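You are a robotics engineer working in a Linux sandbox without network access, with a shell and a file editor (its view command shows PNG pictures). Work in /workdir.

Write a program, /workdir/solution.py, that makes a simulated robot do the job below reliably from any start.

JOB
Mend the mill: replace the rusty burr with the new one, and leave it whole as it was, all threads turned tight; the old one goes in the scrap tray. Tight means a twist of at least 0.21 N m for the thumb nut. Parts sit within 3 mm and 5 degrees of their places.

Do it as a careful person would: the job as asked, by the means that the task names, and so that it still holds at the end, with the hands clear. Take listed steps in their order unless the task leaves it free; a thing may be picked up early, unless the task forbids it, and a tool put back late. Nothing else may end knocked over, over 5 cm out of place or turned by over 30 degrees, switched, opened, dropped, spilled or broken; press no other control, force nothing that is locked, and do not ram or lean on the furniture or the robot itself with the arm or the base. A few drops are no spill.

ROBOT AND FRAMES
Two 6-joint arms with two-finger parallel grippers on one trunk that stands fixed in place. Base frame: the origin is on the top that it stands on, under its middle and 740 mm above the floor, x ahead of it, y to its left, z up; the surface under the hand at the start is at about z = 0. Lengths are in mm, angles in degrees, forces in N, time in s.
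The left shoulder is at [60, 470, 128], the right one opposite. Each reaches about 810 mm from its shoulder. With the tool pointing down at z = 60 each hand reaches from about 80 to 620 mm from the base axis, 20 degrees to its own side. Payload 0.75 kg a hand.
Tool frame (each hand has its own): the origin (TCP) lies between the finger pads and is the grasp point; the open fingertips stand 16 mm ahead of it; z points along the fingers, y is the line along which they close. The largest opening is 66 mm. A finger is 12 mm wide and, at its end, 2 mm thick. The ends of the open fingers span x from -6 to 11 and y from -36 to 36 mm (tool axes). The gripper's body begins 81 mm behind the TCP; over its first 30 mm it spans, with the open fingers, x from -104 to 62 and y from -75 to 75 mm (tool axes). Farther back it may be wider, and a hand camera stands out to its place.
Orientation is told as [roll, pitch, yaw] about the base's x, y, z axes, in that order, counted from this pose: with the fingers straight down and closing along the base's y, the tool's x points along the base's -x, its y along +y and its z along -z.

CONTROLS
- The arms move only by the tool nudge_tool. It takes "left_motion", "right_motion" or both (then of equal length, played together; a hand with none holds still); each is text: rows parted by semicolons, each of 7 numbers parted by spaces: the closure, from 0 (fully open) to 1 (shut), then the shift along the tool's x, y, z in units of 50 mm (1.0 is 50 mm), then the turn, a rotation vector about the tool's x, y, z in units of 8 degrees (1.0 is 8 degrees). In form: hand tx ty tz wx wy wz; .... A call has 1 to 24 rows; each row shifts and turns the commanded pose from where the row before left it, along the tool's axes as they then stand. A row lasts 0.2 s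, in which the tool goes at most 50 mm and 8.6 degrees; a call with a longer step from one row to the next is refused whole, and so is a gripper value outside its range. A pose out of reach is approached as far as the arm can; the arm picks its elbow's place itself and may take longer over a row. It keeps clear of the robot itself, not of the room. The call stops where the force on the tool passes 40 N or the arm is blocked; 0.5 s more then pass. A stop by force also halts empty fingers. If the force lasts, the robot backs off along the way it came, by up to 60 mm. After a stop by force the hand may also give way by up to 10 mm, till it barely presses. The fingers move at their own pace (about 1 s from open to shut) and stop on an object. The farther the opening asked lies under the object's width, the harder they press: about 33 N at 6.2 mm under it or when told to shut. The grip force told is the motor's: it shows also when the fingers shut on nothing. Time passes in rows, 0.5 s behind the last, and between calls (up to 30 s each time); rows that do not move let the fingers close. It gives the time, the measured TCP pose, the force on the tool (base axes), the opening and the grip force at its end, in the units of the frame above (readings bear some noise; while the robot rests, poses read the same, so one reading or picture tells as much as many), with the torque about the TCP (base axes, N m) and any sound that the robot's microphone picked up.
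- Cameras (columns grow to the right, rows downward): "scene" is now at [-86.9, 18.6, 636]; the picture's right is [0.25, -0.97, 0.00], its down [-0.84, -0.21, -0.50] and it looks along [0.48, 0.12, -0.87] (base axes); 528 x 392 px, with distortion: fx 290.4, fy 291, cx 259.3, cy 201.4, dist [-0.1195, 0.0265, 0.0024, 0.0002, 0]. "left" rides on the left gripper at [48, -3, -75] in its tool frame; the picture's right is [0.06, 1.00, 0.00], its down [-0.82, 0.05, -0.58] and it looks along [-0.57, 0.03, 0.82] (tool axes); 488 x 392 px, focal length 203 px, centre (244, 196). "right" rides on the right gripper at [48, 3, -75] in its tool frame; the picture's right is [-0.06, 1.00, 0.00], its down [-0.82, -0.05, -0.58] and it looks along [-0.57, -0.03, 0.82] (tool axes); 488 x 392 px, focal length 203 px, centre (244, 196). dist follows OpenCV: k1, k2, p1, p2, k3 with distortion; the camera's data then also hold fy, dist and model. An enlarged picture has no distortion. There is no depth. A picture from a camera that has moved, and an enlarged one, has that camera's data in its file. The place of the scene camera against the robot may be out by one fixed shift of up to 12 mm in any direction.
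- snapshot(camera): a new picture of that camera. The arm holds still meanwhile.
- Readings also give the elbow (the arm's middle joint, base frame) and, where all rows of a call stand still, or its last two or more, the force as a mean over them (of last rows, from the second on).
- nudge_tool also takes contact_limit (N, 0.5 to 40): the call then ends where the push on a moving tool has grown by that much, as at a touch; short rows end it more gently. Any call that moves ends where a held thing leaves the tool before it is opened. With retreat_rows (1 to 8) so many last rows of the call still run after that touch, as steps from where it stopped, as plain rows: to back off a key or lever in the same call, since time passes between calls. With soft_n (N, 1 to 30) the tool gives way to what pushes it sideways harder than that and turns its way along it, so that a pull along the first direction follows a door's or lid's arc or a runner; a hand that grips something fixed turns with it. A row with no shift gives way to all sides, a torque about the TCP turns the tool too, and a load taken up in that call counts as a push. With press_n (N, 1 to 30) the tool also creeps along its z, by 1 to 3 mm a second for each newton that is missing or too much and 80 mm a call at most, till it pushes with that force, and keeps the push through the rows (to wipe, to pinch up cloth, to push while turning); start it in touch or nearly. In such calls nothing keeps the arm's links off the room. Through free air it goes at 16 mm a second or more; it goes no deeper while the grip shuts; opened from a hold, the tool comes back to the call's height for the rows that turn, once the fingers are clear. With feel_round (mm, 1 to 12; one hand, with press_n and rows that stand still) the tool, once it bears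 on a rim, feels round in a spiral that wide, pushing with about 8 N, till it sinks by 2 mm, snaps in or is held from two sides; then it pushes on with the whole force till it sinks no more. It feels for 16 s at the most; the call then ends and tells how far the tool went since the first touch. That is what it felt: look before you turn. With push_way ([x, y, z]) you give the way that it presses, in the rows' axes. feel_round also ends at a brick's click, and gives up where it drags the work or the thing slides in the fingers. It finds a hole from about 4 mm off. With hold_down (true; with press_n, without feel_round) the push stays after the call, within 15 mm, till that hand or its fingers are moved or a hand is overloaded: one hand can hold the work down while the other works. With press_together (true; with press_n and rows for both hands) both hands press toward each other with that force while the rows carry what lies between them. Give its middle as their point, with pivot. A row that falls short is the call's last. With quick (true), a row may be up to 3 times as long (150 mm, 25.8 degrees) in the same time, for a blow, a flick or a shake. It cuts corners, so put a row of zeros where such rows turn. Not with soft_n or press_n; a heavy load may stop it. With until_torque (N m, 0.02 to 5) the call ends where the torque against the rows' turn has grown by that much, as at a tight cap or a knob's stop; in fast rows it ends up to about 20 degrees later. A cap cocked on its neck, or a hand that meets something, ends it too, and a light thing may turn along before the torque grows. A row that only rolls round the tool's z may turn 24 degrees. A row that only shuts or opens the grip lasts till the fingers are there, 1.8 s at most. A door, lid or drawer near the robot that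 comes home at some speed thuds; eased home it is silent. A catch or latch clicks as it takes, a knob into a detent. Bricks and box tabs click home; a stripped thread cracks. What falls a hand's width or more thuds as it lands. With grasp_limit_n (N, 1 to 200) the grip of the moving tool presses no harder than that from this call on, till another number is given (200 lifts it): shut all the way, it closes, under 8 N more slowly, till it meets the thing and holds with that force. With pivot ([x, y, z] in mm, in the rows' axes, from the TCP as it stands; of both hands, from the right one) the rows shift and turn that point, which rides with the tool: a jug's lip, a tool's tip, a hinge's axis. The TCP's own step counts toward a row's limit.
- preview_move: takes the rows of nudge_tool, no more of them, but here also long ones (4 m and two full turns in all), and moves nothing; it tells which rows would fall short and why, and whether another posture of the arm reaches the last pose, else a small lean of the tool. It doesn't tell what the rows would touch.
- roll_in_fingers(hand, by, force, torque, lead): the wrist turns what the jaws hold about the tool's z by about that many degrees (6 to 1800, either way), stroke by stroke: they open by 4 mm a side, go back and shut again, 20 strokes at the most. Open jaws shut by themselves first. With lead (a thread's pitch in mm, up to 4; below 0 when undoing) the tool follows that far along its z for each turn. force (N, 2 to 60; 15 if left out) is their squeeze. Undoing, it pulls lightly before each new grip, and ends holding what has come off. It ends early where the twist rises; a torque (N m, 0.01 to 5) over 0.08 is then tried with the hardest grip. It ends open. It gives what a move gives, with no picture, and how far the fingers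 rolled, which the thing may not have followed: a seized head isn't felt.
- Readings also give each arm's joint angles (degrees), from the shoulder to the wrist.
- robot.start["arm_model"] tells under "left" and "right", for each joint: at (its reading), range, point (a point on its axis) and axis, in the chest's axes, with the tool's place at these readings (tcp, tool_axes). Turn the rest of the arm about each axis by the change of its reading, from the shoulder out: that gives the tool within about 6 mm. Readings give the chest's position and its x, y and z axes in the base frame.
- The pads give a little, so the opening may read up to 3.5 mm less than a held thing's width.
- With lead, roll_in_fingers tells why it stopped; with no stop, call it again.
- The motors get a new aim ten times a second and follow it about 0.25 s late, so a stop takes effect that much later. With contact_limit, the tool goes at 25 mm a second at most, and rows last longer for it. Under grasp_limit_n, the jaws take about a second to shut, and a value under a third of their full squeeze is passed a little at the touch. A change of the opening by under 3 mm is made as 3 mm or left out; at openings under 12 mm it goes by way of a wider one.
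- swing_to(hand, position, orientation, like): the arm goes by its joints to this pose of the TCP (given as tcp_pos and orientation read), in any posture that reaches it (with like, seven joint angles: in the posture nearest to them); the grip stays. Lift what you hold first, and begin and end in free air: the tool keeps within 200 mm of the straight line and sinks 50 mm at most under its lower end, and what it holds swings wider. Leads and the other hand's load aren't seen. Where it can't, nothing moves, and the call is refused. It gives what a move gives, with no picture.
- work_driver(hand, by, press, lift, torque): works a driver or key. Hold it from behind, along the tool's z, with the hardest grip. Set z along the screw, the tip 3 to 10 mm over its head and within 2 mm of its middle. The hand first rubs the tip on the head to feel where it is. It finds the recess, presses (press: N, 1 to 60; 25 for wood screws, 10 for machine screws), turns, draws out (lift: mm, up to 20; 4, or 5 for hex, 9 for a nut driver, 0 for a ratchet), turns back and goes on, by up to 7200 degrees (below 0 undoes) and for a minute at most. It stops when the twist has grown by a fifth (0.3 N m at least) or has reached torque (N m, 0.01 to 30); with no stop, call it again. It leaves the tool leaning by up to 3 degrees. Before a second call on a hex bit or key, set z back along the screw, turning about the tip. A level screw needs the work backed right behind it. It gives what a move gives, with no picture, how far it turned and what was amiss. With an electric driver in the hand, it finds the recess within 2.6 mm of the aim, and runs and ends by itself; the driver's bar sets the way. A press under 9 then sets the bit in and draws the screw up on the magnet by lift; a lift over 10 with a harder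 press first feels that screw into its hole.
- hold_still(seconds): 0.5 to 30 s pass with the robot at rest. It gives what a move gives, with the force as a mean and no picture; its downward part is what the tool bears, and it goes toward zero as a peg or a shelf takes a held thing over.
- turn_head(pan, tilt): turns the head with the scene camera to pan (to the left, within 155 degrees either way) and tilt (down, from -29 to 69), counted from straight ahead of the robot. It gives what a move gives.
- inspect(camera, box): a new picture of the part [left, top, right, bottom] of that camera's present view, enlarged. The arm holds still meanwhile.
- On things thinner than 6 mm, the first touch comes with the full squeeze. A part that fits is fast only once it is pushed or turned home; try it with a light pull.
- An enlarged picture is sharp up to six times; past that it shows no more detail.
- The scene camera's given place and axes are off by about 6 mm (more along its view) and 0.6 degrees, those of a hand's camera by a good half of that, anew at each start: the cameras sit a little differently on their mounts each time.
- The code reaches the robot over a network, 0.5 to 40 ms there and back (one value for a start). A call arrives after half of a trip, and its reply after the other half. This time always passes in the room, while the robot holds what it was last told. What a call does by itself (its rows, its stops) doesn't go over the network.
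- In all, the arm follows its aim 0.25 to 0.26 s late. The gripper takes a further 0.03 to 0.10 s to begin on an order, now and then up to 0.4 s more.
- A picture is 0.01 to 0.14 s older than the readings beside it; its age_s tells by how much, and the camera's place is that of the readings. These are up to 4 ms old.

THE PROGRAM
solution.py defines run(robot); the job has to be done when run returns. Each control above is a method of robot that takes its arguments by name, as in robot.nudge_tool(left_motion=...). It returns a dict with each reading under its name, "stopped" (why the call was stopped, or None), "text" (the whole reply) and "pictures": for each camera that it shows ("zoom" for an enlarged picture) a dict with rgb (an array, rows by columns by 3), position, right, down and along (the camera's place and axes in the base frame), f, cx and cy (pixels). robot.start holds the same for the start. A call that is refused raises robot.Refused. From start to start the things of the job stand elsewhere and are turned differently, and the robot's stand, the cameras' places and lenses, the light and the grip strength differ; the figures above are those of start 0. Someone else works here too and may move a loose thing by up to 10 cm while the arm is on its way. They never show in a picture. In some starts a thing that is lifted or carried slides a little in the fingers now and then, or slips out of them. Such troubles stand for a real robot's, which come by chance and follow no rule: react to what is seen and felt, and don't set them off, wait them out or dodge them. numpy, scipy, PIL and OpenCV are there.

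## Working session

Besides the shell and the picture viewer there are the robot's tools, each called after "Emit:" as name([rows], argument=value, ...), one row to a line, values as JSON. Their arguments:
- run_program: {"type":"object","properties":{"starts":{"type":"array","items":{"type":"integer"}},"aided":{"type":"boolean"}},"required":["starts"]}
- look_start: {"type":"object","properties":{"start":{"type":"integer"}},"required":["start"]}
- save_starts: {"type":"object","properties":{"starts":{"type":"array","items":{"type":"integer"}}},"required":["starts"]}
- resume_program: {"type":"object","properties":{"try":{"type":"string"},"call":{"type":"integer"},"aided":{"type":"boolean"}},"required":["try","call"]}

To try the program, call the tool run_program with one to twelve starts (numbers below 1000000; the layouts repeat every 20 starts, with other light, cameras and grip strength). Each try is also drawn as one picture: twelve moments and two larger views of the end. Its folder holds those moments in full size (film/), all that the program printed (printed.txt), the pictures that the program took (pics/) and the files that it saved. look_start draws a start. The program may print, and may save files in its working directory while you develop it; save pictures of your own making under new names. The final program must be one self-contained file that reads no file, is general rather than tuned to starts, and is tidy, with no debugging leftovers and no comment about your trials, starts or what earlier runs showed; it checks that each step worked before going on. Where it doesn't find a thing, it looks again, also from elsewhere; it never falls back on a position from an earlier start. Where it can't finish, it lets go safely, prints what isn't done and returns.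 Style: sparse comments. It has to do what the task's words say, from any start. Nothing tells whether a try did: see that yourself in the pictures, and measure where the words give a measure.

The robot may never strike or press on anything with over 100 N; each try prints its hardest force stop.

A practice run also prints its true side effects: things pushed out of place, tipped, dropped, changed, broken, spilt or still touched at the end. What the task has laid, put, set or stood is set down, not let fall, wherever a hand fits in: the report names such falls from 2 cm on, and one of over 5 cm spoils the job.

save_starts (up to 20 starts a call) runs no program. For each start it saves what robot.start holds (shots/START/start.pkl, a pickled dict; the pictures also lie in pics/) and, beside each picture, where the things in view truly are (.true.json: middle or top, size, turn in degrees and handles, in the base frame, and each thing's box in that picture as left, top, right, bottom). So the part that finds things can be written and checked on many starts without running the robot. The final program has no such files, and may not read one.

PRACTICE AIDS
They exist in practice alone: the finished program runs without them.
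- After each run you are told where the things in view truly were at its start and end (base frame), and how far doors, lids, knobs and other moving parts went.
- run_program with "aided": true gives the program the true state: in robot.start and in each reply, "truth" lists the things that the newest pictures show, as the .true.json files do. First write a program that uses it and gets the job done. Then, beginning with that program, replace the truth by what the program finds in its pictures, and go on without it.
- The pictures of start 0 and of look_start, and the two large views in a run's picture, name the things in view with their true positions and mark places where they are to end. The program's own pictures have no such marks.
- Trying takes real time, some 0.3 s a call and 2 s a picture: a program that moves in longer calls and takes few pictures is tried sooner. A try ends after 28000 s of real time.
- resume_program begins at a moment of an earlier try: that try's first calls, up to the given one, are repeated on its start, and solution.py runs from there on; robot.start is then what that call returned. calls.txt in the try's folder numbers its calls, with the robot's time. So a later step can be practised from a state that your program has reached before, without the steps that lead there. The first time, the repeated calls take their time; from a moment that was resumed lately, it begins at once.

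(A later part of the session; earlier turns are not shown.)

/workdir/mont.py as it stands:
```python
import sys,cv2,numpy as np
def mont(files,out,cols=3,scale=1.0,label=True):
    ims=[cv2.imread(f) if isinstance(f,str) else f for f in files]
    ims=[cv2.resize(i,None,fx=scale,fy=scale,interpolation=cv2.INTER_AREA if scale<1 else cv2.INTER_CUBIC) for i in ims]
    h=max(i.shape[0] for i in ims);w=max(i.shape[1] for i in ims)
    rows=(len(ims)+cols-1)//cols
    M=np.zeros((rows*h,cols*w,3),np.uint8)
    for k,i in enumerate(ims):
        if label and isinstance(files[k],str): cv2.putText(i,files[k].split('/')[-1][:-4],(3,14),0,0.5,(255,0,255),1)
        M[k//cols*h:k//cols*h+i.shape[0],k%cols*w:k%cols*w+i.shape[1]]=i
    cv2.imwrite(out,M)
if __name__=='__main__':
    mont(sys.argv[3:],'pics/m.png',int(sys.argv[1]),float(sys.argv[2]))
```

```bash
cd /workdir && cat src/c_vision.py src/d_arm.py
```

```text
# ---------------------------------------------------------------- vision

# A tint is a range of hue, of saturation and of brightness, against the table's white.
STEEL = (-180, 180), (0, 0.22), (0.2, 0.85)
BRASS = (28, 62), (0.35, 2), (0.25, 9)
RUST = (5, 32), (0.35, 2), (0.15, 0.9)
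WOOD = (0, 40), (0.25, 2), (0.15, 0.9)
IRON = (-180, 180), (0, 0.3), (0, 0.45)
RED = (-14, 14), (0.22, 2), (0.3, 9)


def white_of(pixels):
    light = pixels.min(1)
    return np.median(pixels[light >= np.percentile(light, 65)], 0)


def shades(rgb):
    hue, colour, light = cv2.split(cv2.cvtColor(rgb.astype(np.float32), cv2.COLOR_RGB2HSV))
    return wrap(hue), colour, light


def tinted(values, tint):
    return np.all([(low <= value) & (value <= high) for value, (low, high) in zip(values, tint)], 0)


class Thing:
    """A shape with its pose on another thing, in a hand or in the room."""

    def __init__(self, name, shape, T, on=None):
        self.name, self.shape, self.T, self.on = name, shape, T, on
        self.matches = np.zeros(0)

    def pose(self):
        return self.T if self.on is None else self.on.pose() @ self.T

    def put_on(self, on):
        self.T = self.pose() if on is None else inv(on.pose()) @ self.pose()
        self.on = on


class Picture:
    def __init__(self, data, T=None, white=None):
        self.rgb = data['rgb']
        self.h, self.w = self.rgb.shape[:2]
        self.f, self.c = data['f'], np.array([data['cx'], data['cy']]) - 0.5
        if data.get('dist') is not None:
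            K = np.array([[self.f, 0, self.c[0]], [0, data.get('fy', self.f), self.c[1]], [0, 0, 1]])
            plain = np.array([[self.f, 0, self.c[0]], [0, self.f, self.c[1]], [0, 0, 1]])
            self.rgb = cv2.undistort(self.rgb, K, np.array(data['dist'], float), None, plain)
        axes = np.array([data['right'], data['down'], data['along']], float).T
        self.T = frame(Rotation.from_matrix(axes).as_matrix(), data['position']) if T is None else T
        self.img = cv2.GaussianBlur(self.rgb.astype(np.float32), (0, 0), 0.8)
        self.white = white_of(self.img.reshape(-1, 3)) if white is None else white
        self.maps = {}

    def project(self, P):
        P = (np.asarray(P, float) - self.T[:3, 3]) @ self.T[:3, :3]
        return self.c + self.f * P[..., :2] / np.maximum(P[..., 2:], 1.0)

    def ray(self, uv):
        return self.T[:3, :3] @ unit(np.r_[uv - self.c, self.f])

    def on_level(self, uv, z):
        d = self.ray(uv)
        return self.T[:3, 3] + d * (z - self.T[2, 3]) / min(d[2], -1e-3)

    def inside(self, uv, margin=3):
        return (uv > margin).all(-1) & (uv < [self.w - 1 - margin, self.h - 1 - margin]).all(-1)

    def box_round(self, P, zoom):
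        half = np.array([self.w, self.h]) / zoom / 2
        uv = np.clip(self.project(P), half, [self.w, self.h] - half)
        return [int(round(v)) for v in (*(uv - half), *(uv + half))]

    def outline(self, things, others=()):
        """Rows of thing number, point on the thing, pixel and edge normal for the edges in view."""
        bodies = [(t.shape, t.pose()) for t in (*things, *(o for o in others if o not in things))]
        out = []
        for i, (shape, T) in enumerate(bodies[:len(things)]):
            eye = apply(inv(T), self.T[:3, 3])
            E = shape.edges(eye, self.f / max(norm(eye - [0, 0, shape.mid]), 60))
            E = E[self.inside(self.project(apply(T, E[:, :3])))]
            for other, To in bodies:
                E = E[~other.hides(apply(inv(To), self.T[:3, 3]), apply(inv(To) @ T, E[:, :3]))]
            E = E[np.sort(np.unique(self.project(apply(T, E[:, :3])) // 4 @ [1, 1000], return_index=True)[1])]
            uv = self.project(apply(T, E[:, :3]))
            along = unit(self.project(apply(T, E[:, :3] + 0.1 * E[:, 3:])) - uv)
            out.append(np.c_[np.full(len(E), i), E[:, :3], uv, along[:, 1], -along[:, 0]])
        return np.vstack(out)

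    def likeness(self, part, others):
        """How sure the part's last fit is: by its edges, the colour within them and how much of it shows."""
        S = self.outline([part], others)
        if len(S) < 12:
            return 0.0
        uv, n = S[:, 4:6], S[:, 6:8]
        inward = n * np.sign(((self.project(apply(part.pose(), part.centre)) - uv) * n).sum(1, keepdims=True))
        colour, shows = self.share_of(part.tint, [uv + 3 * inward, uv + 7 * inward]), len(S) / len(self.outline([part]))
        wood = self.share_of(WOOD, [self.project(apply(part.pose(), part.knob))]) if len(part.knob) else 1
        DEV['cs'] = colour, shows, share(part), wood  #DEV
        return share(part) * min(1, 0.4 + colour) * min(1, 0.3 + shows) * min(1, 0.65 + 0.7 * wood)

    def share_of(self, tint, pixels):
        colours = cv2.remap(self.img, np.float32(pixels), None, cv2.INTER_LINEAR)
        return tinted(shades(colours / self.white), tint[:2]).mean()

    def edges_across(self, S, reach):
        """Places and strengths of the edges met along each outline point's normal."""
        s = np.arange(-reach - 1, reach + 2, dtype=np.float32)
        uv, n, colour = S[:, None, 4:6], S[:, None, 6:8], 0
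        for aside in (-1.5, 0, 1.5):
            xy = (uv + aside * n[..., ::-1] * [-1, 1] + s[None, :, None] * n).astype(np.float32)
            colour = colour + cv2.remap(self.img, xy[..., 0], xy[..., 1], cv2.INTER_LINEAR,
                                        borderMode=cv2.BORDER_REPLICATE) / 3
        g = np.linalg.norm(colour[:, 2:] - colour[:, :-2], axis=2) / 2
        a, b, c = g[:, :-2], g[:, 1:-1], g[:, 2:]
        peak = (b > a) & (b >= c)
        at = s[2:-2] + np.where(peak, 0.5 * (a - c) / np.minimum(a - 2 * b + c, -1e-6), 0)
        return at, np.where(peak, b ** 2 / (b ** 2 + 16), 0)

    def edge_maps(self, blur):
        if blur not in self.maps:
            gx, gy = (cv2.Sobel(self.img, cv2.CV_32F, i, 1 - i) / 8 for i in (1, 0))
            xx, xy, yy = (gx * gx).sum(2), (gx * gy).sum(2), (gy * gy).sum(2)
            self.maps[blur] = []
            for a in np.arange(12) * np.pi / 6:
                m = np.maximum((np.cos(a) * (xx - yy) + 2 * np.sin(a) * xy) / (xx + yy + 25), 0) ** 2
                m = cv2.dilate(m.astype(np.float32), np.ones((3, 3)))
                self.maps[blur].append(cv2.GaussianBlur(m, (0, 0), blur))
        return self.maps[blur]

    def best_shift(self, S, reach, blur=1.5):
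        """The shift in pixels that lays the outline best on the picture's edges, and its score."""
        if len(S) < 12:
            return np.zeros(2), 0.0
        S, size = S[::1 + len(S) // 400], 2 * reach + 1
        maps = [cv2.copyMakeBorder(m, *[reach] * 4, cv2.BORDER_CONSTANT, value=0.1) for m in self.edge_maps(blur)]
        total = np.zeros((size, size), np.float32)
        bins = np.round(np.arctan2(S[:, 7], S[:, 6]) * 12 / np.pi).astype(int) % 12
        for (u, v), b in zip(np.round(S[:, 4:6]).astype(int), bins):
            total += maps[b][v:v + size, u:u + size]
        v, u = np.unravel_index(total.argmax(), total.shape)
        return np.array([u - reach, v - reach], float), float(total.max()) / len(S)


def seek(pic, root, things, guesses, reach, others=(), level=True, blur=1.5):
    """Poses of root, best first, from sliding each guess over the picture.

    A level search keeps the guess's height; otherwise it is swung about the camera.
    """
    kept, found = root.T, []
    base = np.eye(4) if root.on is None else root.on.pose()
    for T in guesses:
        for span in (reach, 5):
            root.T = inv(base) @ T
            shift, score = pic.best_shift(pic.outline(things, others), span, blur)
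            middle = apply(T, [0, 0, root.shape.mid])
            uv = pic.project(middle)
            if level:
                T = moved(T, pic.on_level(uv + shift, middle[2]) - middle)
            else:
                R = turn(np.degrees(np.cross(pic.ray(uv), pic.ray(uv + shift))))
                T = frame(R, pic.T[:3, 3] - R @ pic.T[:3, 3]) @ T
        found.append((score, T))
    root.T = kept
    return sorted(found, key=lambda f: -f[0])


def fit(pics, free, things, others=(), widths=(4, 2.5, 1.5, 1.0)):
    """Moves the free things (each with its spread in shift and turn) till the edges of things match.

    Returns the information matrix of the motion; each thing keeps how well its edge points matched.
    """
    start = {t: t.T for t in free}
    spread = np.concatenate([np.array(s, float) for s in free.values()])
    used = np.flatnonzero(spread)

    def place(x):
        d = np.zeros(len(spread))
        d[used] = x
        for t, step in zip(free, d.reshape(-1, 6)):
            t.T = jog(start[t], step, t.shape.mid)

    def offsets(x):
        place(x)
        poses, out = np.array([t.pose() for t in things]), []
        for pic, S in views:
            T = poses[S[:, 0].astype(int)]
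            P = np.einsum('nij,nj->ni', T[:, :3, :3], S[:, 1:4]) + T[:, :3, 3]
            out.append(((pic.project(P) - S[:, 4:6]) * S[:, 6:8]).sum(1))
        return np.concatenate(out)

    x, prior = np.zeros(len(used)), np.diag(spread[used] ** -2.0)
    for width in widths:
        views = [(pic, S) for pic in pics for S in [pic.outline(things, others)] if len(S)]
        if not views:
            for t in things:
                t.matches = np.zeros(0)
            return prior
        met = [pic.edges_across(S, int(3 * width + 2)) for pic, S in views]
        at, strength = (np.vstack([m[k] for m in met]) for k in (0, 1))
        J = np.array([offsets(x + e) for e in 1e-3 * np.eye(len(x))]).T / 1e-3
        d = np.zeros(len(at))
        for _ in range(5):
            like = strength * np.exp(-0.5 * ((at - d[:, None]) / width) ** 2)
            total = like.sum(1) + 1e-9
            weighted = J.T * total / (total + 0.15) / (4 * width ** 2)
            H = weighted @ J + prior
            step = np.linalg.solve(H, weighted @ ((like * at).sum(1) / total - d) - prior @ x)
            x, d = x + step, d + J @ step
        place(x)
    owner = np.concatenate([S[:, 0] for _, S in views])
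    for i, t in enumerate(things):
        t.matches = like.max(1)[owner == i]
    return H


def refine(pics, free, things, others=(), widths=(4, 2.5, 1.5, 1.0)):
    """Like fit, but also from nearer and farther off, as edges that lie close together can be mixed up."""
    root, results = next(iter(free)), []
    base = np.eye(4) if root.on is None else root.on.pose()
    eye = apply(inv(base), pics[0].T[:3, 3])

    def attempt(poses, depth, widths):
        for thing, T in zip(free, poses):
            thing.T = T
        root.T = moved(root.T, depth * (apply(root.T, [0, 0, root.shape.mid]) - eye))
        information = fit(pics, free, things, others, widths)
        results.append((share(*things), [t.T for t in free], [t.matches for t in things], information))

    start = [t.T for t in free]
    attempt(start, 0, widths)
    for poses, depth in [(start, 0)] + [(results[0][1], depth) for depth in (-0.018, 0.018, -0.036, 0.036)]:
        attempt(poses, depth, (1.5, 1, 1))
    _, poses, matches, information = max(results, key=lambda result: result[0])
    for thing, T in zip(free, poses):
        thing.T = T
    for thing, found in zip(things, matches):
        thing.matches = found
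    return information


def share(*things):
    """The share of these things' edges that their last fit found."""
    matches = np.concatenate([t.matches for t in things])
    return float(matches.sum() / (len(matches) + 8))


# ---------------------------------------------------------------- arms

WRIST = 200.0


class Chain:
    """Kinematics of one arm, from the model that the robot gives."""

    def __init__(self, start, hand):
        model = start['arm_model'][hand]
        chest = frame(np.array(start['chest axes'], float).T, start['chest position'])
        self.used = [i for i, axis in enumerate(model['axis']) if np.any(axis)]
        self.at, self.range, point, axis = (np.array(model[k], float)[self.used]
                                            for k in ('at', 'range', 'point', 'axis'))
        # The left arm is a mirror image of the right; its joints are counted like the right one's.
        self.sense = np.where([True, False, False, True, False, True], np.sign(axis[0, 2]), 1)
        self.at, self.range = self.at * self.sense, np.sort(self.range * self.sense[:, None])
        self.point, self.axis = apply(chest, point), unit(axis * self.sense[:, None]) @ chest[:3, :3].T
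        axes = Rotation.from_matrix(np.array(model['tool_axes'], float).T).as_matrix()
        self.home = chest @ frame(axes, model['tcp'])

    def forward(self, q):
        """The tool's pose, its Jacobian and the joints' places."""
        T, joints = np.eye(4), []
        for R, axis, point in zip(turn(self.axis * (q - self.at)[:, None]), self.axis, self.point):
            joints.append((T[:3, :3] @ axis, apply(T, point)))
            T = T @ frame(R, point - R @ point)
        T = T @ self.home
        axis, point = np.array(joints).transpose(1, 0, 2)
        return T, np.c_[np.radians(np.cross(axis, T[:3, 3] - point)), axis].T, point

    def inverse(self, goal, q):
        weight = np.array([1, 1, 1, 4, 4, 4.0])
        for _ in range(40):
            T, J, _ = self.forward(q)
            miss, J = gap(T, goal) * weight, J * weight[:, None]
            if np.abs(miss).max() < 0.01:
                return q
            step = np.linalg.solve(J.T @ J + 0.02 * np.eye(6), J.T @ miss)
            q = q + step * min(1, 20 / np.abs(step).max())
        return None


class Arm:
    """One arm. Poses given to it are true poses; it allows for its joints' offsets, sag and friction."""

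    def __init__(self, robot, hand):
        self.robot, self.hand = robot, hand
        self.chain = Chain(robot.start, hand)
        self.shoulder = self.chain.point[1]
        self.offsets, self.base, self.closure, self.views = np.zeros(6), np.eye(4), 0.0, []
        self.lag = np.c_[np.zeros(6), [0.15, 0.42, 0.42, 0.15, 0.25, 0.15]]
        self.doubt = np.tile(np.diag([0.7, 0.08]) ** 2, (6, 1, 1))
        self.fingers = Thing('fingers', None, np.eye(4), self)
        self.update(robot.start)
        self.rest()
        self.begin_descent()
        self.view = Picture(robot.start['pictures'][hand])
        self.mount = inv(self.read) @ self.view.T

    def update(self, reply):
        self.state = {k: v for k, v in reply.items() if k != 'pictures'}
        R = Rotation.from_euler('xyz', reply[self.hand + '_orientation'], degrees=True).as_matrix()
        self.read = frame(R @ DOWN, reply[self.hand + '_tcp_pos'])
        q = np.array(reply[self.hand + '_joint angles'], float)[self.chain.used] * self.chain.sense
        exact = self.chain.inverse(self.read, q)
        self.q = q if exact is None else exact
        self.true = self.base @ self.chain.forward(self.q + self.offsets)[0]
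        self.width = reply[self.hand + '_gripper_width']
        self.fingers.shape = finger_bulk(self.width)
        self.force = np.array(reply[self.hand + '_contact_force'])
        self.twist = float(np.array(reply[self.hand + '_ft_torque']) @ self.read[:3, 2])
        show(self)  #DEV

    def pose(self):
        return self.true

    def rest(self):
        """After a call that chose its own end, the command stands where the arm is."""
        self.aim, self.goal, self.side = self.read, self.true, np.zeros(6)

    def azimuth(self, p):
        return bearing(p[:2] - self.shoulder[:2])

    def joints_for(self, T, near=None):
        """Joint readings at which the tool is truly at T, or None."""
        T = inv(self.base) @ T
        if near is None:
            near = np.array([self.azimuth(apply(T, [0, 0, -200])), 0, 90, 0, 80, 0])
            near[5] = wrap(near[0] - bearing(T[:3, 1]) + 90)
        q = self.chain.inverse(T, near + self.offsets)
        return None if q is None else q - self.offsets

    def reaches(self, *poses, margin=4):
        """A margin below zero lets the arm come nearer to being stretched out."""
        low = np.maximum(self.chain.range[:, 0] + max(margin, 1), np.array([-180, -180, 22, -85, 8, -180]) + margin)
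        high = self.chain.range[:, 1] - max(margin, 1)
        for T in poses:
            q = self.joints_for(T)
            if q is None or (q < low).any() or (q > high).any() or q[3] > 85:
                return False
        return True

    def forearm(self, T):
        joints = apply(self.base, self.chain.forward(self.joints_for(T) + self.offsets)[2])
        return np.linspace(joints[2], joints[4], 14)

    def send(self, aims, **options):
        """Plays a row for each commanded pose; tells whether all of them were played."""
        rows = []
        for T in aims:
            start, d = self.aim, gap(self.aim, T)
            rolled = norm(np.cross(d[3:], T[:3, 2])) < 0.01
            n = int(max(norm(d[:3]) / 49, norm(d[3:]) / (24.01 if rolled else 8.5))) + 1
            for k in range(n):
                last, self.aim = self.aim, moved(start, d * (k + 1) / n)
                step = inv(last) @ self.aim
                rows.append([self.closure, *step[:3, 3] / 50, *rotvec(step[:3, :3]) / 8])
        for first in range(0, len(rows), 24):
            text = '; '.join(' '.join('%.5f' % v for v in row) for row in rows[first:first + 24])
            try:
                self.update(self.robot.nudge_tool(**{self.hand + '_motion': text}, **options))
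            except self.robot.Refused as refusal:
                self.rest()
                raise Trouble('a move was refused: %s' % refusal)
            if self.state['stopped']:
                self.rest()
                return False
            if 'out of reach' in self.state['text']:
                self.rest()
                self.aim = self.chain.forward(self.q + self.lag[:, 0])[0]
                self.doubt[:, 0, 0] += 0.5 ** 2
                raise Trouble('the %s arm fell short' % self.hand)
        return True

    def move(self, *poses, step=35.0, free=True):
        """Goes through the poses on straight lines. A free move also teaches it the joints' lag."""
        aims, last, q, side = [], self.true, self.q, self.side
        for end in poses:
            d = gap(last, end)
            rows = max(norm(d[:3]) / step, norm(d[3:]) / min(5.5, 1 + step / 4))
            n = int(np.ceil(1.5 * rows)) if rows > 1 else 1
            for t in np.arange(1, n + 1) / n:
                ahead = self.joints_for(moved(last, d * t * t * (3 - 2 * t)), q)
                if ahead is None:
                    raise Trouble('a pose is out of reach')
                side, q = np.where(np.abs(ahead - q) > 0.015, np.sign(ahead - q), side), ahead
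                aims.append(self.chain.forward(q + self.lag[:, 0] + self.lag[:, 1] * side)[0])
            last = end
        self.goal, self.side = last, side
        self.doubt[:, 0, 0] += 0.03 ** 2 + (0.01 * np.abs(q - self.q).max()) ** 2
        if not self.send(aims + aims[-1:]):
            raise (Slip if 'left the tool' in self.state['stopped'] else Trouble)(self.state['stopped'])
        log('   miss', self.miss(), 'lag', self.lag.T.ravel(), free)  #DEV
        if norm(self.miss()) > 19:
            self.doubt[:, 0, 0] += 0.5 ** 2
            raise Trouble('the %s arm did not get there' % self.hand)
        for lag, doubt, way, short in zip(self.lag, self.doubt, side, q - self.q) if free else ():
            h = np.array([1, way])
            gain = doubt @ h / (h @ doubt @ h + 0.07 ** 2)
            lag[:] = np.clip(lag + gain * short, [-3, 0.03], [3, 0.9])
            doubt -= np.outer(gain, h @ doubt)
        if norm(self.miss()) > 9:
            self.doubt[:, 0, 0] += 0.5 ** 2

    def miss(self):
        return gap(self.goal, self.true)

    def arrived(self, within):
        miss = self.miss()
        return max(norm(miss[:2]), abs(miss[2]) / 2, norm(miss[3:])) < within

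    def settle(self, T, within=0.8, tries=4, step=10.0):
        """Moves to T and trims till the tool rests that near to it."""
        for _ in range(tries):
            self.move(T, step=step)
            if self.arrived(within):
                break

    def swung(self, T, d):
        """T with the tool shifted sideways by the wrist alone, which has less friction than the arm."""
        shift = T[:3, :3].T @ np.r_[d, -(d @ T[:2, 2]) / min(T[2, 2], -0.5)] * np.degrees(1) / WRIST
        return jog(T, np.array([0, 0, 0, -shift[1], shift[0], 0]), -WRIST)

    def begin_descent(self):
        self.trim, self.slack = np.zeros(2), None

    def sink(self, T, centre=False):
        """One step of a steady descent. Returns how far the tool is held up beyond its usual lag."""
        drop = self.goal[2, 3] - T[2, 3]
        self.move(self.swung(T, self.trim), step=6, free=False)
        short = self.miss()[2]
        self.slack = np.clip(short, 1, 3.5) if self.slack is None else min(short, self.slack + 0.08 * abs(drop))
        if centre and short - self.slack < 1:
            self.trim = np.clip(self.trim - 0.7 * gap(T, self.true)[:2], -2.5, 2.5)
        return short - self.slack

    def stir(self, radius, rock):
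        """Feels round in a spiral. Returns how far the tool is then still held up."""
        T, t = self.goal, np.arange(1, 23) / 22
        circle = np.c_[np.cos(19 * t), np.sin(19 * t)] * radius * (0.25 + 0.75 * t[:, None])
        poses = [self.swung(T, d) @ upright(yaw=a) for d, a in zip(circle, rock * np.sin(28 * t))]
        self.move(*poses, T, step=10, free=False)
        return self.miss()[2] - self.slack

    def roll(self, by, advance=0.0, rate=23.9, **options):
        """Turns about the tool's z while it goes on along it."""
        n, start = int(np.ceil(abs(by) / rate)), self.aim
        self.goal = self.goal @ upright(0, 0, advance, by)
        return self.send([start @ upright(0, 0, advance * t, by * t) for t in np.arange(1, n + 1) / n], **options)

    def square_up(self):
        """A stop by torque leaves the command turned from where the tool was read; the freed wrist shows how far."""
        self.aim = self.aim @ upright(yaw=rotvec((inv(self.aim) @ self.read)[:3, :3])[2])

    def grip(self, width, **options):
        self.closure = float(np.clip(1 - width / 66, 0, 1))
        self.send([self.aim] * 2, **options)

    def feel(self):
        self.update(self.robot.hold_still(seconds=0.5))
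        return self.twist

    def look(self, at=None, zoom=1.0):
        T = self.view.T = self.true @ self.mount
        if at is None:
            return Picture(self.robot.snapshot(camera=self.hand)['pictures'][self.hand], T, self.view.white)
        reply = self.robot.inspect(camera=self.hand, box=self.view.box_round(at, zoom))
        return Picture(reply['pictures']['zoom'], T, self.view.white)

    def find_mount(self):
        """Measures where the camera sits from the dark fingers against the light table."""
        pic = self.look(apply(self.true, [0, 0, 0]), 2)
        grey = pic.img.max(2, keepdims=True)
        dark = np.percentile(grey, 15)
        pic.img = np.repeat(np.clip(grey, dark + 35, dark + 150), 3, 2)
        tips, along = Thing('fingertips', finger_edges(self.width), self.true), pic.T[:3, 2]
        best = (0.0, self.true)
        for depth in range(-12, 13, 3):
            tips.T = moved(self.true, depth * along)
            shift, _ = pic.best_shift(pic.outline([tips]), 35)
            tips.T = moved(tips.T, pic.T[:3, :2] @ shift * 98 / pic.f)
            fit([pic], {tips: [4, 4, 4, 0.3, 0.3, 0.3]}, [tips], widths=(5, 3, 2, 1.2))
            best = max(best, (share(tips), tips.T), key=lambda b: b[0])
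        tips.T = best[1]
        note('mount', [pic], [tips], best[0], (inv(best[1]) @ pic.T)[:3, 3])  #DEV
        if best[0] > 0.78:
            self.mount = inv(best[1]) @ pic.T
        return best[0] > 0.78

    def learn(self, seen, information, anchor, height):
        """Adds a view of the anchor, seen at another pose than its own, and fits the joints' offsets anew."""
        known = np.linalg.inv(np.linalg.inv(information) + np.diag([0.5, 0.5, 0.5, 0.15, 0.15, 0.2]) ** 2)
        self.views.append((self.q, inv(self.true) @ seen, np.linalg.cholesky(known).T))
        pivot = upright(z=height)

        def base(v):
            return upright(*anchor[:2, 3] + v[6:8], v[8]) @ upright(yaw=v[9]) @ upright(*-anchor[:2, 3])

        def misses(v):
            out = [v / [1.2, 0.6, 0.8, 2.5, 2, 3, 12, 12, 1.0, 2]]
            for q, relative, weight in self.views:
                T = base(v) @ self.chain.forward(q + v[:6])[0] @ relative
                out.append(weight @ gap(np.eye(4), inv(anchor @ pivot) @ T @ pivot))
            return np.concatenate(out)

        v = least_squares(misses, np.zeros(10), loss='soft_l1', f_scale=3).x
        self.offsets, self.base = v[:6], base(v)
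        self.update(self.state)
        self.goal = self.true
        log('learn', self.hand, v, misses(v)[10:].round(1))  #DEV


class Head:
    """The scene camera."""

    def __init__(self, robot):
        self.robot, self.error = robot, np.eye(4)
        self.view = Picture(robot.start['pictures']['scene'])

    def look(self, at=None, zoom=1.0):
        if at is None:
            pic = self.view = Picture(self.robot.snapshot(camera='scene')['pictures']['scene'])
        else:
            reply = self.robot.inspect(camera='scene', box=self.view.box_round(at, zoom))
            pic = Picture(reply['pictures']['zoom'], None, self.view.white)
        pic.T = self.error @ pic.T
        return pic
```

```bash
cd /workdir && ls runs/059_start2007 && ls runs/059_start2007/pics | sed -n 1,400p | grep -v json | tr '\n' ' ' | cut -c1-3500; cat runs/059_start2007/printed.txt | head -40; cat exp/main.py; cat mkdrop.sh; cat build.py; ls exp; cat lib.py
```

```text
calls.txt
film
film.png
pics
printed.txt
solution.py
000_left.png 000_right.png 000_scene.png 002_scene.png 003_zoom.png 004_scene.png 005_zoom.png 007_zoom.png 010_scene.png 011_zoom.png 014_right.png 015_zoom.png 017_right.png 018_zoom.png 021_right.png 022_zoom.png 025_scene.png 026_zoom.png 030_right.png 031_zoom.png 040_right.png 041_zoom.png 060_right.png 061_zoom.png 079_right.png 080_zoom.png 100_right.png 101_zoom.png 103_right.png 104_zoom.png 120_right.png 121_zoom.png 136_right.png 137_zoom.png 139_right.png 140_zoom.png 160_scene.png 161_zoom.png 162_scene.png 163_zoom.png 165_right.png 166_zoom.png 168_right.png 169_zoom.png 183_right.png 184_zoom.png 186_scene.png 187_zoom.png 188_scene.png 189_zoom.png 190_zoom.png 191_zoom.png 192_zoom.png 195_right.png 196_zoom.png 198_right.png 199_zoom.png 208_right.png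 209_zoom.png 212_right.png 213_zoom.png 215_right.png 216_zoom.png 226_right.png 227_zoom.png 229_scene.png 230_zoom.png 231_scene.png 232_zoom.png 233_zoom.png 234_zoom.png 235_zoom.png 237_scene.png 238_zoom.png 239_zoom.png 240_zoom.png 242_scene.png 243_zoom.png 244_zoom.png 245_zoom.png 247_scene.png 248_zoom.png 249_zoom.png 250_zoom.png 252_scene.png 253_zoom.png 254_zoom.png 255_zoom.png 257_scene.png 258_zoom.png 259_zoom.png 260_zoom.png 262_right.png 263_zoom.png 264_zoom.png 265_zoom.png 267_right.png 268_zoom.png 269_zoom.png 270_zoom.png 273_right.png 274_zoom.png 276_right.png 277_zoom.png 278_right.png 279_zoom.png 281_right.png 282_zoom.png 283_right.png 284_zoom.png 
stopped in row 20 (right hand): the held thing left the tool; the commanded pose is now the measured one
stopped in row 5 (right hand): the held thing left the tool; the commanded pose is now the measured one
the right arm did not get there
the right arm did not get there
stopped in row 5 (right hand): the force on the tool passed its limit at 48 N (the readings are from after the stop); the commanded pose is now the measured one
the right arm did not get there
Not done: the new burr is not in its place; the ring burr is not in its place; the hopper is not in its place; the crank is not in its place; the thumb nut is not in its place; the thumb nut is not tight; the rusty burr is not seen in the scrap tray
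_run=run
def run(robot):
    if 'STATE' in globals():
        j=restore(robot); j.mend(); j.finish()
    else: _run(Spy(robot))
#!/bin/bash
# mkdrop.sh run step "PLAN"
(echo "SEED=${4:-1}; PLAN=$3; FIRST=\"$5\""; cat exp/drop_t.py) > exp/drop.py; python3 build.py exp/drop.py $1 $2
import sys,glob,re,pickle,zlib,base64,io
# usage: build.py final | build.py main.py [run_dir checkpoint]
parts=sorted(glob.glob('src/[a-z]_*.py'))
src=''.join(open(p).read() for p in parts)
if sys.argv[1]=='final':
    src=''.join(l for l in src.splitlines(True) if '#DEV' not in l)
    open('solution.py','w').write(src)
else:
    src+='\n'+open('src/dev.py').read()
    if len(sys.argv)>2:
        blob=open(f'{sys.argv[2]}/ck_{sys.argv[3]}.bin','rb').read()
        st=pickle.load(open(f'{sys.argv[2]}/start.pkl','rb'))
        src+='\nSTATE=%r\n'%base64.b64encode(zlib.compress(pickle.dumps((st,blob)))).decode()
        print([l for l in open(f'{sys.argv[2]}/log.txt') if 'CHECKPOINT '+sys.argv[3].replace('_',' ')+' real' in l])
    src+='\n'+open('exp/common.py').read()+'\n'+open(sys.argv[1]).read()
    open('solution.py','w').write(src)
compile(src,'solution.py','exec')
astray.py
base.py
common.py
d1.py
d2.py
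d3.py
d4.py
d5.py
d6.py
d7.py
d8.py
d9.py
drop.py
drop_t.py
e1.py
e2.py
e3.py
e4.py
e5.py
f1.py
f2.py
g1.py
g2.py
g3.py
main.py
probe.py
import glob,pickle,cv2,numpy as np,os
_src=''.join(open(p).read() for p in sorted(glob.glob('/workdir/src/[a-z]_*.py')))
exec(compile(_src,'src','exec'))
exec(open('/workdir/src/dev.py').read())
def log(*a): print(*a)
from mont import mont
def load(run,n):
    if '/' not in str(run): run=glob.glob('/workdir/runs/%03d_*'%int(run))[0]
    r=pickle.load(open('%s/n%03d.pkl'%(run,n),'rb')); pics=[]
    for p in r['pics']:
        T=p['T']; pic=Picture(dict(rgb=cv2.imdecode(p['jpg'],1),f=p['f'],cx=p['c'][0]+.5,cy=p['c'][1]+.5,right=T[:3,0],down=T[:3,1],along=T[:3,2],position=T[:3,3]),T); pics.append(pic)
    st=pickle.load(open(run+'/start.pkl','rb'))['pictures']
    for p,pic in zip(r['pics'],pics):
        cam='scene' if pic.w>500 else ['left','right'][int(np.argmin([norm(w[1][:3,3]-pic.T[:3,3]) for w in sorted(r['width'],key=lambda w:-w[1][1,3])]))]
        pic.white=p.get('white',white_of(st[cam]['rgb'].reshape(-1,3).astype(np.float32)))
    r['P']=pics; r['poses']=dict(r['things']+r['others'])
    r['fingers']=[Thing('fingers',finger_bulk(w[0]),w[1]) if isinstance(w,tuple) else Thing('fingers',finger_bulk(w),r['poses']['fingers']) for w in r['width']]
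    return r
def bundle(build,x0,sig,widths=(4,2.5,1.5,1,1)):
    """build(x)-> list of (pics,things,others)"""
    names=list(x0); x=np.array([x0[n] for n in names],float); xs=x.copy(); prior=np.diag([sig[n]**-2. for n in names])
    def pts(x,masks=None):
        out=[];ms=[];k=0
        for pics,things,others in build(dict(zip(names,x))):
            for pic in pics:
                S=[]
                for t in things:
                    T=t.pose(); eye=apply(inv(T),pic.T[:3,3])
                    if masks is None: sc=pic.f/max(norm(eye-[0,0,t.shape.mid]),60)
                    else: sc=masks[k][1]
                    E=t.shape.edges(eye,sc); P=apply(T,E[:,:3]); uv=pic.project(P)
                    if masks is None:
                        m=pic.inside(uv)
                        for o in list(things)+list(others):
                            Io=inv(o.pose()); m&=~o.shape.hides(apply(Io,pic.T[:3,3]),apply(Io,P))
                        ms.append((m,sc,uv))
                    else:
                        m=masks[k][0]
                        if len(m)!=len(uv): uv=masks[k][2]; E=np.zeros((len(m),6))
                    k+=1
                    al=unit(pic.project(apply(T,E[:,:3]+.1*E[:,3:]))-uv)
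                    S.append(np.c_[np.zeros((len(uv),4)),uv,al[:,1],-al[:,0]][m])
                out.append((pic,np.vstack(S)))
        return out,ms
    for w in widths:
        V,ms=pts(x); S=np.vstack([s for _,s in V])
        met=[p.edges_across(s,int(3*w+2)) for p,s in V if len(s)]; at,st=(np.vstack([m[k] for m in met]) for k in (0,1))
        J=np.array([((np.vstack([s for _,s in pts(x+e,ms)[0]])[:,4:6]-S[:,4:6])*S[:,6:8]).sum(1) for e in 1e-4*np.eye(len(x))]).T/1e-4
        J[np.abs(J)>200]=0
        d=np.zeros(len(at))
        for _ in range(6):
            like=st*np.exp(-.5*((at-d[:,None])/w)**2); tot=like.sum(1)+1e-9; W=J.T*tot/(tot+.15)/(4*w*w); H=W@J+prior
            step=np.linalg.solve(H,W@((like*at).sum(1)/tot-d)-prior@(x-xs)); x=x+step; d=d+J@step
    sd=np.sqrt(np.diag(np.linalg.inv(H)))
    print('match',like.max(1).mean())
    return dict(zip(names,x)),dict(zip(names,sd))
def posevars(x0,sig,name,spread):
    for k,s in enumerate(spread):
        if s: x0[name+'.%d'%k]=0; sig[name+'.%d'%k]=s
def posed(x,name,T,mid): return jog(T,np.array([x.get(name+'.%d'%k,0) for k in range(6)]),mid)
def box_lines(lo,hi):
    out=[]
    for ax in range(3):
        o=[k for k in range(3) if k!=ax]
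        for a in (lo,hi):
            for b in (lo,hi):
                p=np.zeros(3);q=np.zeros(3);p[ax]=lo[ax];q[ax]=hi[ax];p[o[0]]=q[o[0]]=a[o[0]];p[o[1]]=q[o[1]]=b[o[1]]; out.append((p,q))
    return out
def ck(run,tag):
    import io
    if '/' not in str(run): run=glob.glob('/workdir/runs/%03d_*'%int(run))[0]
    class R: start=pickle.load(open(run+'/start.pkl','rb')); Refused=Exception
    class U(pickle.Unpickler):
        def persistent_load(s,pid): return R if pid=='robot' else (Trouble,ValueError) if pid=='failures' else globals()[pid[4:]]
    job=U(io.BytesIO(zlib.decompress(open(run+'/ck_%s.bin'%tag,'rb').read()))).load()[0]
    for p,q in zip(job.parts,make_parts()):
        p.holds,p.knob=q.holds,q.knob
        for k,v in vars(q).items(): p.__dict__.setdefault(k,v)
    return job
```

```bash
cd /workdir && sed -n 135,215p runs/059_start2007/calls.txt | cut -c1-170
```

```text
135 219.9 s inspect
136 227.5 s nudge_tool
137 227.5 s snapshot
138 227.6 s inspect
139 229.7 s nudge_tool
140 229.8 s snapshot
141 229.8 s inspect
142 231.6 s nudge_tool
143 233.1 s nudge_tool
144 234.2 s nudge_tool
145 235.1 s nudge_tool
146 236.1 s nudge_tool
147 237.6 s nudge_tool
148 239.1 s nudge_tool
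149 241.1 s nudge_tool
150 242.7 s nudge_tool
151 244.4 s nudge_tool
152 247.1 s nudge_tool
153 247.1 s snapshot
154 247.2 s inspect
155 252.3 s nudge_tool
156 252.3 s snapshot
157 253.6 s inspect
158 254.8 s snapshot
159 254.8 s inspect
160 257.5 s inspect
161 259.9 s inspect
162 262.1 s inspect
163 269.1 s nudge_tool
164 269.1 s snapshot
165 269.1 s inspect
166 271.6 s nudge_tool
167 271.6 s snapshot
168 271.6 s inspect
169 273.3 s nudge_tool
170 274.3 s nudge_tool
171 275.2 s nudge_tool
172 276.1 s nudge_tool
173 278.0 s nudge_tool
174 279.0 s nudge_tool
175 280.7 s nudge_tool
176 283.0 s nudge_tool
177 283.0 s snapshot
178 283.1 s inspect
179 287.5 s nudge_tool
180 287.5 s snapshot
181 287.6 s inspect
182 290.0 s nudge_tool
183 290.0 s snapshot
184 290.0 s inspect
185 291.8 s nudge_tool
186 292.7 s nudge_tool
187 293.6 s nudge_tool
188 294.5 s nudge_tool
189 296.6 s nudge_tool
190 297.5 s nudge_tool
191 299.2 s nudge_tool
192 302.9 s nudge_tool
193 303.0 s snapshot
194 303.0 s inspect
195 308.2 s nudge_tool
196 308.2 s snapshot
197 309.1 s inspect
198 309.9 s snapshot
199 310.0 s inspect
200 312.1 s inspect
201 313.6 s inspect
202 315.2 s inspect
203 318.7 s turn_head
204 318.7 s snapshot
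205 318.8 s inspect
206 321.0 s inspect
207 322.9 s inspect
208 326.5 s turn_head
209 326.5 s snapshot
210 326.6 s inspect
211 328.4 s inspect
212 330.3 s inspect
213 334.5 s turn_head
214 334.5 s snapshot
215 334.6 s inspect
```

```bash
cd /workdir && P=runs/059_start2007/pics; python3 mont.py 3 1.0 $P/165_right.png $P/183_right.png $P/184_zoom.png $P/187_zoom.png $P/208_right.png $P/226_right.png; cat exp/drop_t.py; cat exp/common.py
```

```text
def run(robot):
    j=restore(robot); rng=np.random.default_rng(SEED)
    todo=list(PLAN); state=dict(part=next((p for p in j.parts if p.name==globals().get('FIRST')),None),n=0)
    def step():
        part=state['part']
        held=[p for p in j.parts if p.on in j.arms]; lost=[p for p in j.parts if p.lost]
        j.part=None; state['n']+=1
        if state['n']>12:
            log('RESULT gave up',part.name); state['part']=None; state['n']=0
            if part.lost: j.parts.remove(part)
            todo[:]=[t for t in todo if t[0]!=part.name]
            return True
        if held:
            p=held[0]; arm=p.on
            if (p.balked and not (todo and todo[0][1]>125 and state['n']<4)) or not todo or todo[0][0]!=p.name:
                j.part=p
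                if not p.balked: log('RESULT ok',p.name,state['n']); state['part']=None; state['n']=0
                j.lay_aside(arm,p); return True
            if part is p and state['n']>2: log('RESULT ok',p.name,state['n'])
            _,lean,h,*state['force']=todo.pop(0)
            p.lean=0; opts=[]
            for k in range(9000):
                xy=rng.uniform([120,-450],[460,450]); xy[1]=abs(xy[1])*np.sign(arm.shoulder[1])
                room=min([j.map.room[j.map.cell(xy)]]+[norm(xy-apply(o.pose(),o.centre)[:2])-o.radius for o in j.parts if o.on is None and o is not p])
                if room<75: continue
                T=hand_at([*xy,h],arm.azimuth(xy)+rng.uniform(-150,150),rng.uniform(-70,70))
                opts.append((abs(tilt(T@p.T)-lean),T))
            for _,T in sorted(opts,key=lambda o:o[0]):
                N=hand_at([*T[:2,3],max(h,60)+60],bearing(T[:3,1])-90,0)
                if j.clearance(T,66,p)>15 and arm.reaches(T,N,raised(N,70),moved(T,gap(T,N)/2)) and all(t.shape.distance(apply(inv(t.pose()),arm.forearm(T)))>70 for t in j.on_mill()+j.fixed[:1]): break
            j.travel(arm,N); arm.move(T,step=25); lean=tilt(p.pose())
            p.put_on(None); arm.grip(66); arm.feel(); p.lost=True
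            arm.move(raised(arm.true,25),N)
            log('DROPPED',p.name,lean,h); state['part']=p; state['n']=0; state['forced']=False
        elif lost: j.search(lost[0]); tlog(lost[0])
        elif part is not None:
            keep=part.holds
            if state.get('force') and 50<tilt(part.T)<130 and not state.get('forced'): part.holds=[keep[0],(keep+[(25.5,[g for g in keep[1][1] if g[2,2]>0.3])])[state['force'][0]]]
            try: j.fetch(part); state['forced']=state.get('forced') or part.holds is not keep; log('touch-hold',part.width,part.lean)
            finally: part.holds=keep
        elif todo: state['part']=next(p for p in j.parts if p.name==todo[0][0]); state['n']=0
        else: return False
        return True
    j.step=None; del j.step; Job.step=lambda s: step()
    j.mend(); j.finish()
```

View /workdir/pics/m.png

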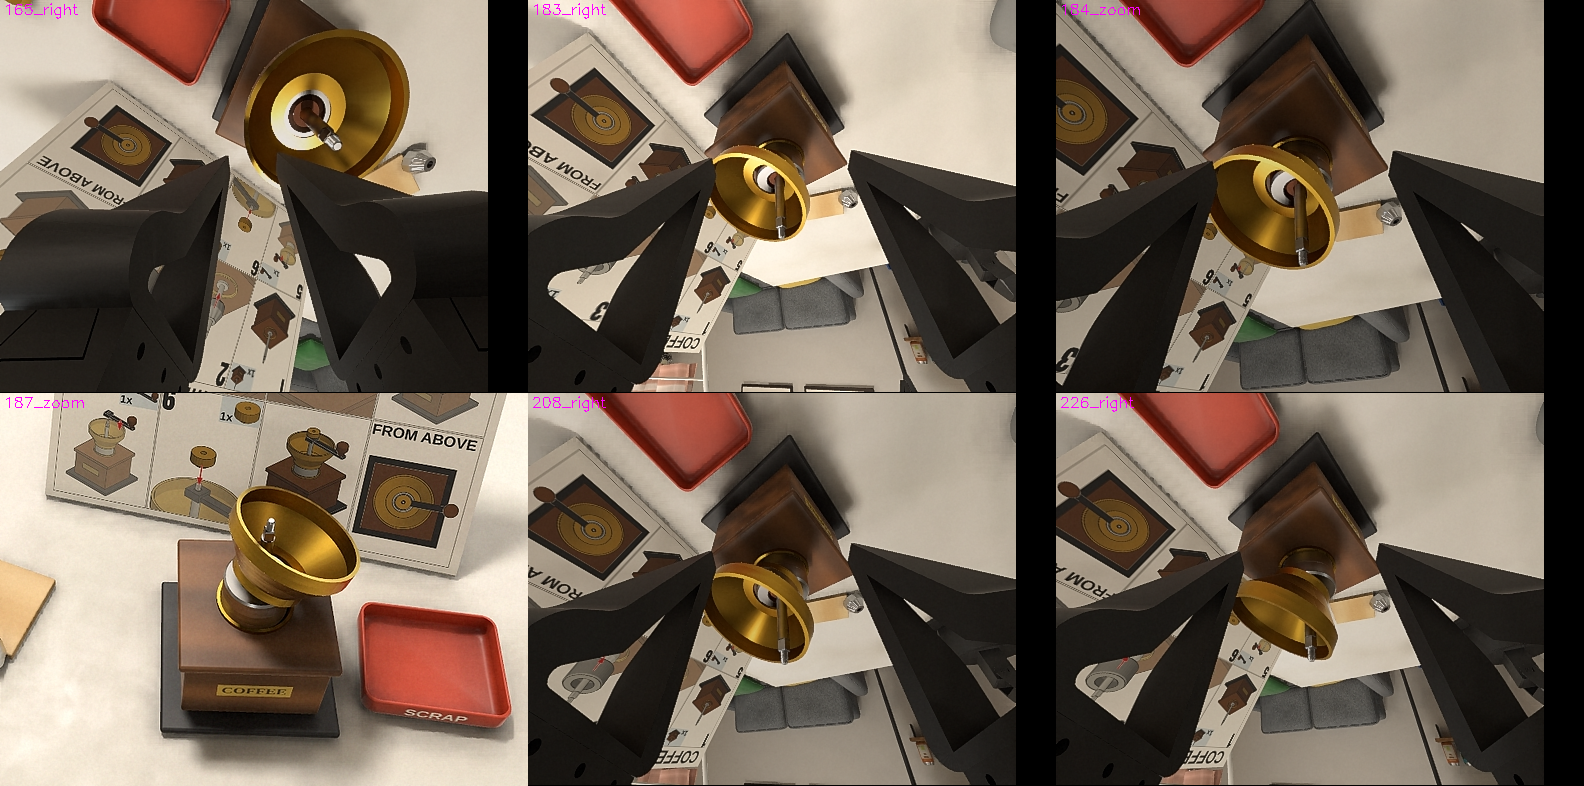

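```bash
cd /workdir && cat t32.py; python3 t32.py 2>&1 | tail -40 | cut -c1-200; cat T.sh U.sh st.py seg.py; cat src/e_table.py
```

```text
import glob,re,numpy as np
for d in sorted(glob.glob('runs/0[2-6]*')):
    try: L=open(d+'/log.txt').read().split('\n')
    except: continue
    grip=None; pw=66; prev=None
    for i,l in enumerate(L):
        m=re.search(r'\] +\. (\w) ([\d.]+) \[([^\]]*)\].* w ([\d.]+) ([\d.]+)',l)
        if not m: continue
        t,p,w,f=float(m.group(2)),np.array(m.group(3).split(),float),float(m.group(4)),float(m.group(5))
        if 'left the tool' in l and grip:
            name=re.search(r'TROUBLE.* one (.*)',L[i+1]+L[i+2]); name=name.group(1)[:10].split('[')[0] if name else '?'
            tr=[x for x in L[i:i+10] if 'TRUTH '+name in x]; 
            mill=re.search(r'mill \[([^\]]*)\]',tr[0]) if tr else None
            dm=np.linalg.norm(np.array(mill.group(1).split(','),float)[:2]-p[:2]) if mill else -1
            print(d[5:],name,'dt %.0f'%(t-grip[0]),'z0 %.0f'%grip[1][2],'zprev %.0f'%prev[2],'z %.0f'%p[2],'mill %.0f'%dm,re.search(r'row \d+',l).group(0), re.sub(r'.*TRUTH \D+','',tr[0]).split(' mill')[0] if tr else '')
        if f>15 and pw<=15: grip=(t,p)
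        pw=f; prev=p
030_start2 rusty burr dt 4 z0 116 zprev 120 z 144 mill 17 row 6 196.0, -4.0, 111.0] -68.00 0
030_start2 new burr dt 2 z0 25 zprev 25 z 53 mill 255 row 6 355.0, 197.0, 19.0] -40.00 16
030_start3 new burr dt 4 z0 27 zprev 57 z 176 mill 197 row 6 262.0, 290.0, 23.0] -50.00 0
031_start1 new burr dt 4 z0 27 zprev 57 z 138 mill 235 row 5 214.0, 412.0, 16.0] 123.00 117
031_start4 ? dt 56 z0 213 zprev 214 z 213 mill -1 row 1 
031_start7 rusty burr dt 9 z0 117 zprev 155 z 171 mill 4 row 6 304.0, -29.0, 111.0] -90.00 0
031_start9 ring burr dt 4 z0 26 zprev 55 z 180 mill 277 row 7 101.0, 183.0, 17.0] -113.00 0
044_start1022 thumb nut dt 11 z0 212 zprev 238 z 239 mill 97 row 10 104.0, -41.0, 8.0] -170.00 180
052_start24 crank dt 12 z0 40 zprev 69 z 50 mill 236 row 4 91.0, -210.0, 14.0] 51.00 72
056_start1502 hopper dt 39 z0 172 zprev 258 z 83 mill 462 row 10 413.0, -331.0, 40.0] -116.00 60
057_start1502 ring burr dt 30 z0 121 zprev 232 z 98 mill 261 row 24 166.0, -196.0, 17.0] -48.00 0
057_start1511 crank dt 2 z0 18 zprev 18 z 50 mill 251 row 6 209.0, -240.0, 18.0] 69.00 0
057_start1511 crank dt 2 z0 17 zprev 17 z 48 mill 252 row 6 209.0, -241.0, 18.0] 69.00 0
057_start1513 thumb nut dt 4 z0 16 zprev 46 z 130 mill 230 row 5 13.0, 124.0, 8.0] -124.00 0
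057_start1513 thumb nut dt 2 z0 17 zprev 17 z 45 mill 260 row 6 13.0, 124.0, 8.0] -125.00 0
058_start1517 thumb nut dt 4 z0 19 zprev 48 z 98 mill 195 row 4 14.0, 142.0, 8.0] 150.00 180
058_start1525 ring burr dt 6 z0 121 zprev 139 z 153 mill 15 row 5 180.0, 73.0, 110.0] -95.00 0
060_start2007 crank dt 21 z0 195 zprev 250 z 125 mill 400 row 9 418.0, -360.0, 14.0] 66.00 72
#!/bin/bash
# events of a run
grep "TROUBLE\|bears\|seated\|recognise\|inspect\|stopped in\|stopped:" $1/log.txt | grep -v "torque grew" | sed 's/\s\+/ /g; s/\[ /[/g' | cut -c1-${2:-150}
#!/bin/bash
# short log without noise
d=${1:-$(./L.sh)}; grep -v '    \. \|   miss \|CHECKP\|leaflet\|NOTE [0-9]* mill \|learn\|mount' $d/log.txt | awk '/TROUBLE/{t=1;print;next} t&&/TRUTH/{next} {t=0;print}' | sed 's/\s\+/ /g; s/\[ /[/g; s/ \]/]/g; s/ mill \[.*//; s/\[(0.*//' | cut -c1-${2:-130}
import re,glob,sys
import numpy as np
for d in sorted(glob.glob(sys.argv[1])):
    try: t=open(d+'/log.txt').read()
    except: continue
    f=lambda p:np.array([float(x) for x in re.findall(p,t)]or[9])
    s=f(r'sight all (\S+)');tr=f(r'NOTE \d+ tray (\S+)');h=f(r'held \D+ (\d\.\d\d)');lo=f(r'locate \D+ (\d\.\d\d)');i=f(r'inspect \D+ (\d\.\d\d)');m=f(r'NOTE \d+ mill (\S+)');mo=f(r'NOTE \d+ mount (\S+)');le=f(r'\] leaflet (\S+)')
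    rb=f(r'recognise rusty burr (\S+)')
    print(d[5:],'sight',np.sort(s)[:3],'tray',tr,'held',h.min(),'loc',np.sort(lo)[:2],'insp',i.min(),'mill',m.min(),'mount',mo,'leaf',le.min(),'rb',rb[-1])
import sys,re
d,a,b=sys.argv[1],int(sys.argv[2]),int(sys.argv[3]); w=int(sys.argv[4]) if len(sys.argv)>4 else 170
prev=None
for l in open(d+'/log.txt'):
    m=re.match(r'\[(\d+)\]',l)
    if not m or not a<=int(m.group(1))<=b: continue
    l=re.sub(r'\s+',' ',l.rstrip()).replace('[ ','[').replace(' ]',']')
    if ' miss [' in l and prev: prev+=' M'+re.search(r'miss (\[[^\]]*\])',l).group(1)+('' if 'True' in l else '*'); continue
    if prev: print(prev[:w])
    prev=l
print(prev[:w])


# ---------------------------------------------------------------- the table, seen from above

class Map:
    """A picture laid flat at a height: where the table is bare, and what stands out on it."""

    CELL = 3.0

    def __init__(self, pic, z=0.0):
        self.xy = np.stack(np.meshgrid(np.arange(-200, 700, self.CELL), np.arange(-800, 800, self.CELL),
                                       indexing='ij'), -1)
        uv = pic.project(np.dstack([self.xy, np.full(self.xy.shape[:2], z)])).astype(np.float32)
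        self.seen = pic.inside(uv) & (cv2.remap(pic.rgb.max(2), uv, None, cv2.INTER_NEAREST) > 0)
        rgb = cv2.remap(pic.img, uv, None, cv2.INTER_LINEAR)
        self.hue, self.colour, self.light = shades(rgb / white_of(rgb[self.seen]))
        steep = cv2.morphologyEx(self.light, cv2.MORPH_GRADIENT, np.ones((3, 3)))
        self.bare = self.seen & (self.colour < 0.16) & (self.light > 0.5) & (steep < 0.09)
        self.room = self.depth(self.bare)
        self.top = self.depth(self.depth(self.room < 45) < 45 + 150) > 150

    def depth(self, mask):
        """How far each cell lies inside the mask."""
        return np.minimum(cv2.distanceTransform(mask.astype(np.uint8), cv2.DIST_L2, 5), 999) * self.CELL

    def cell(self, p):
        index = np.round((np.asarray(p)[:2] - self.xy[0, 0]) / self.CELL).astype(int)
        return tuple(np.clip(index, 0, np.array(self.seen.shape) - 1))

    def tinted(self, tint):
        return self.seen & tinted((self.hue, self.colour, self.light), tint)

    def tray(self):
        mask = cv2.morphologyEx(self.tinted(RED).astype(np.uint8), cv2.MORPH_CLOSE, np.ones((5, 5)))
        _, label, stats, _ = cv2.connectedComponentsWithStats(mask)
        for k in np.flatnonzero(stats[:, cv2.CC_STAT_AREA] * self.CELL ** 2 > 7000):
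            centre, size, yaw = cv2.minAreaRect(self.xy[label == k].astype(np.float32))
            if abs(max(size) - 122) < 18 and abs(min(size) - 102) < 18:
                return upright(*centre, 0, yaw + 90 * (size[0] < size[1]))
        return None

    def blobs(self, tint, radius):
        """Scores and places, best first, where a patch of that tint and size stands out."""
        mask = self.tinted(tint) & (self.room < 6)
        half = int(2 * radius / self.CELL)
        r = np.hypot(*np.mgrid[-half:half + 1, -half:half + 1]) * self.CELL / radius
        inner, outer = r < 0.9, (r > 1.4) & (r < 2)
        score = cv2.filter2D(mask.astype(np.float32), -1, inner / inner.sum())
        score -= cv2.filter2D((mask | (self.light < 0.3)).astype(np.float32), -1, 1.2 * outer / outer.sum())
        found = []
        while score.max() > 0.1 and len(found) < 40:
            peak = np.unravel_index(score.argmax(), score.shape)
            found.append((float(score[peak]), self.xy[peak]))
            cv2.circle(score, (int(peak[1]), int(peak[0])), half, 0, -1)
        return found
```

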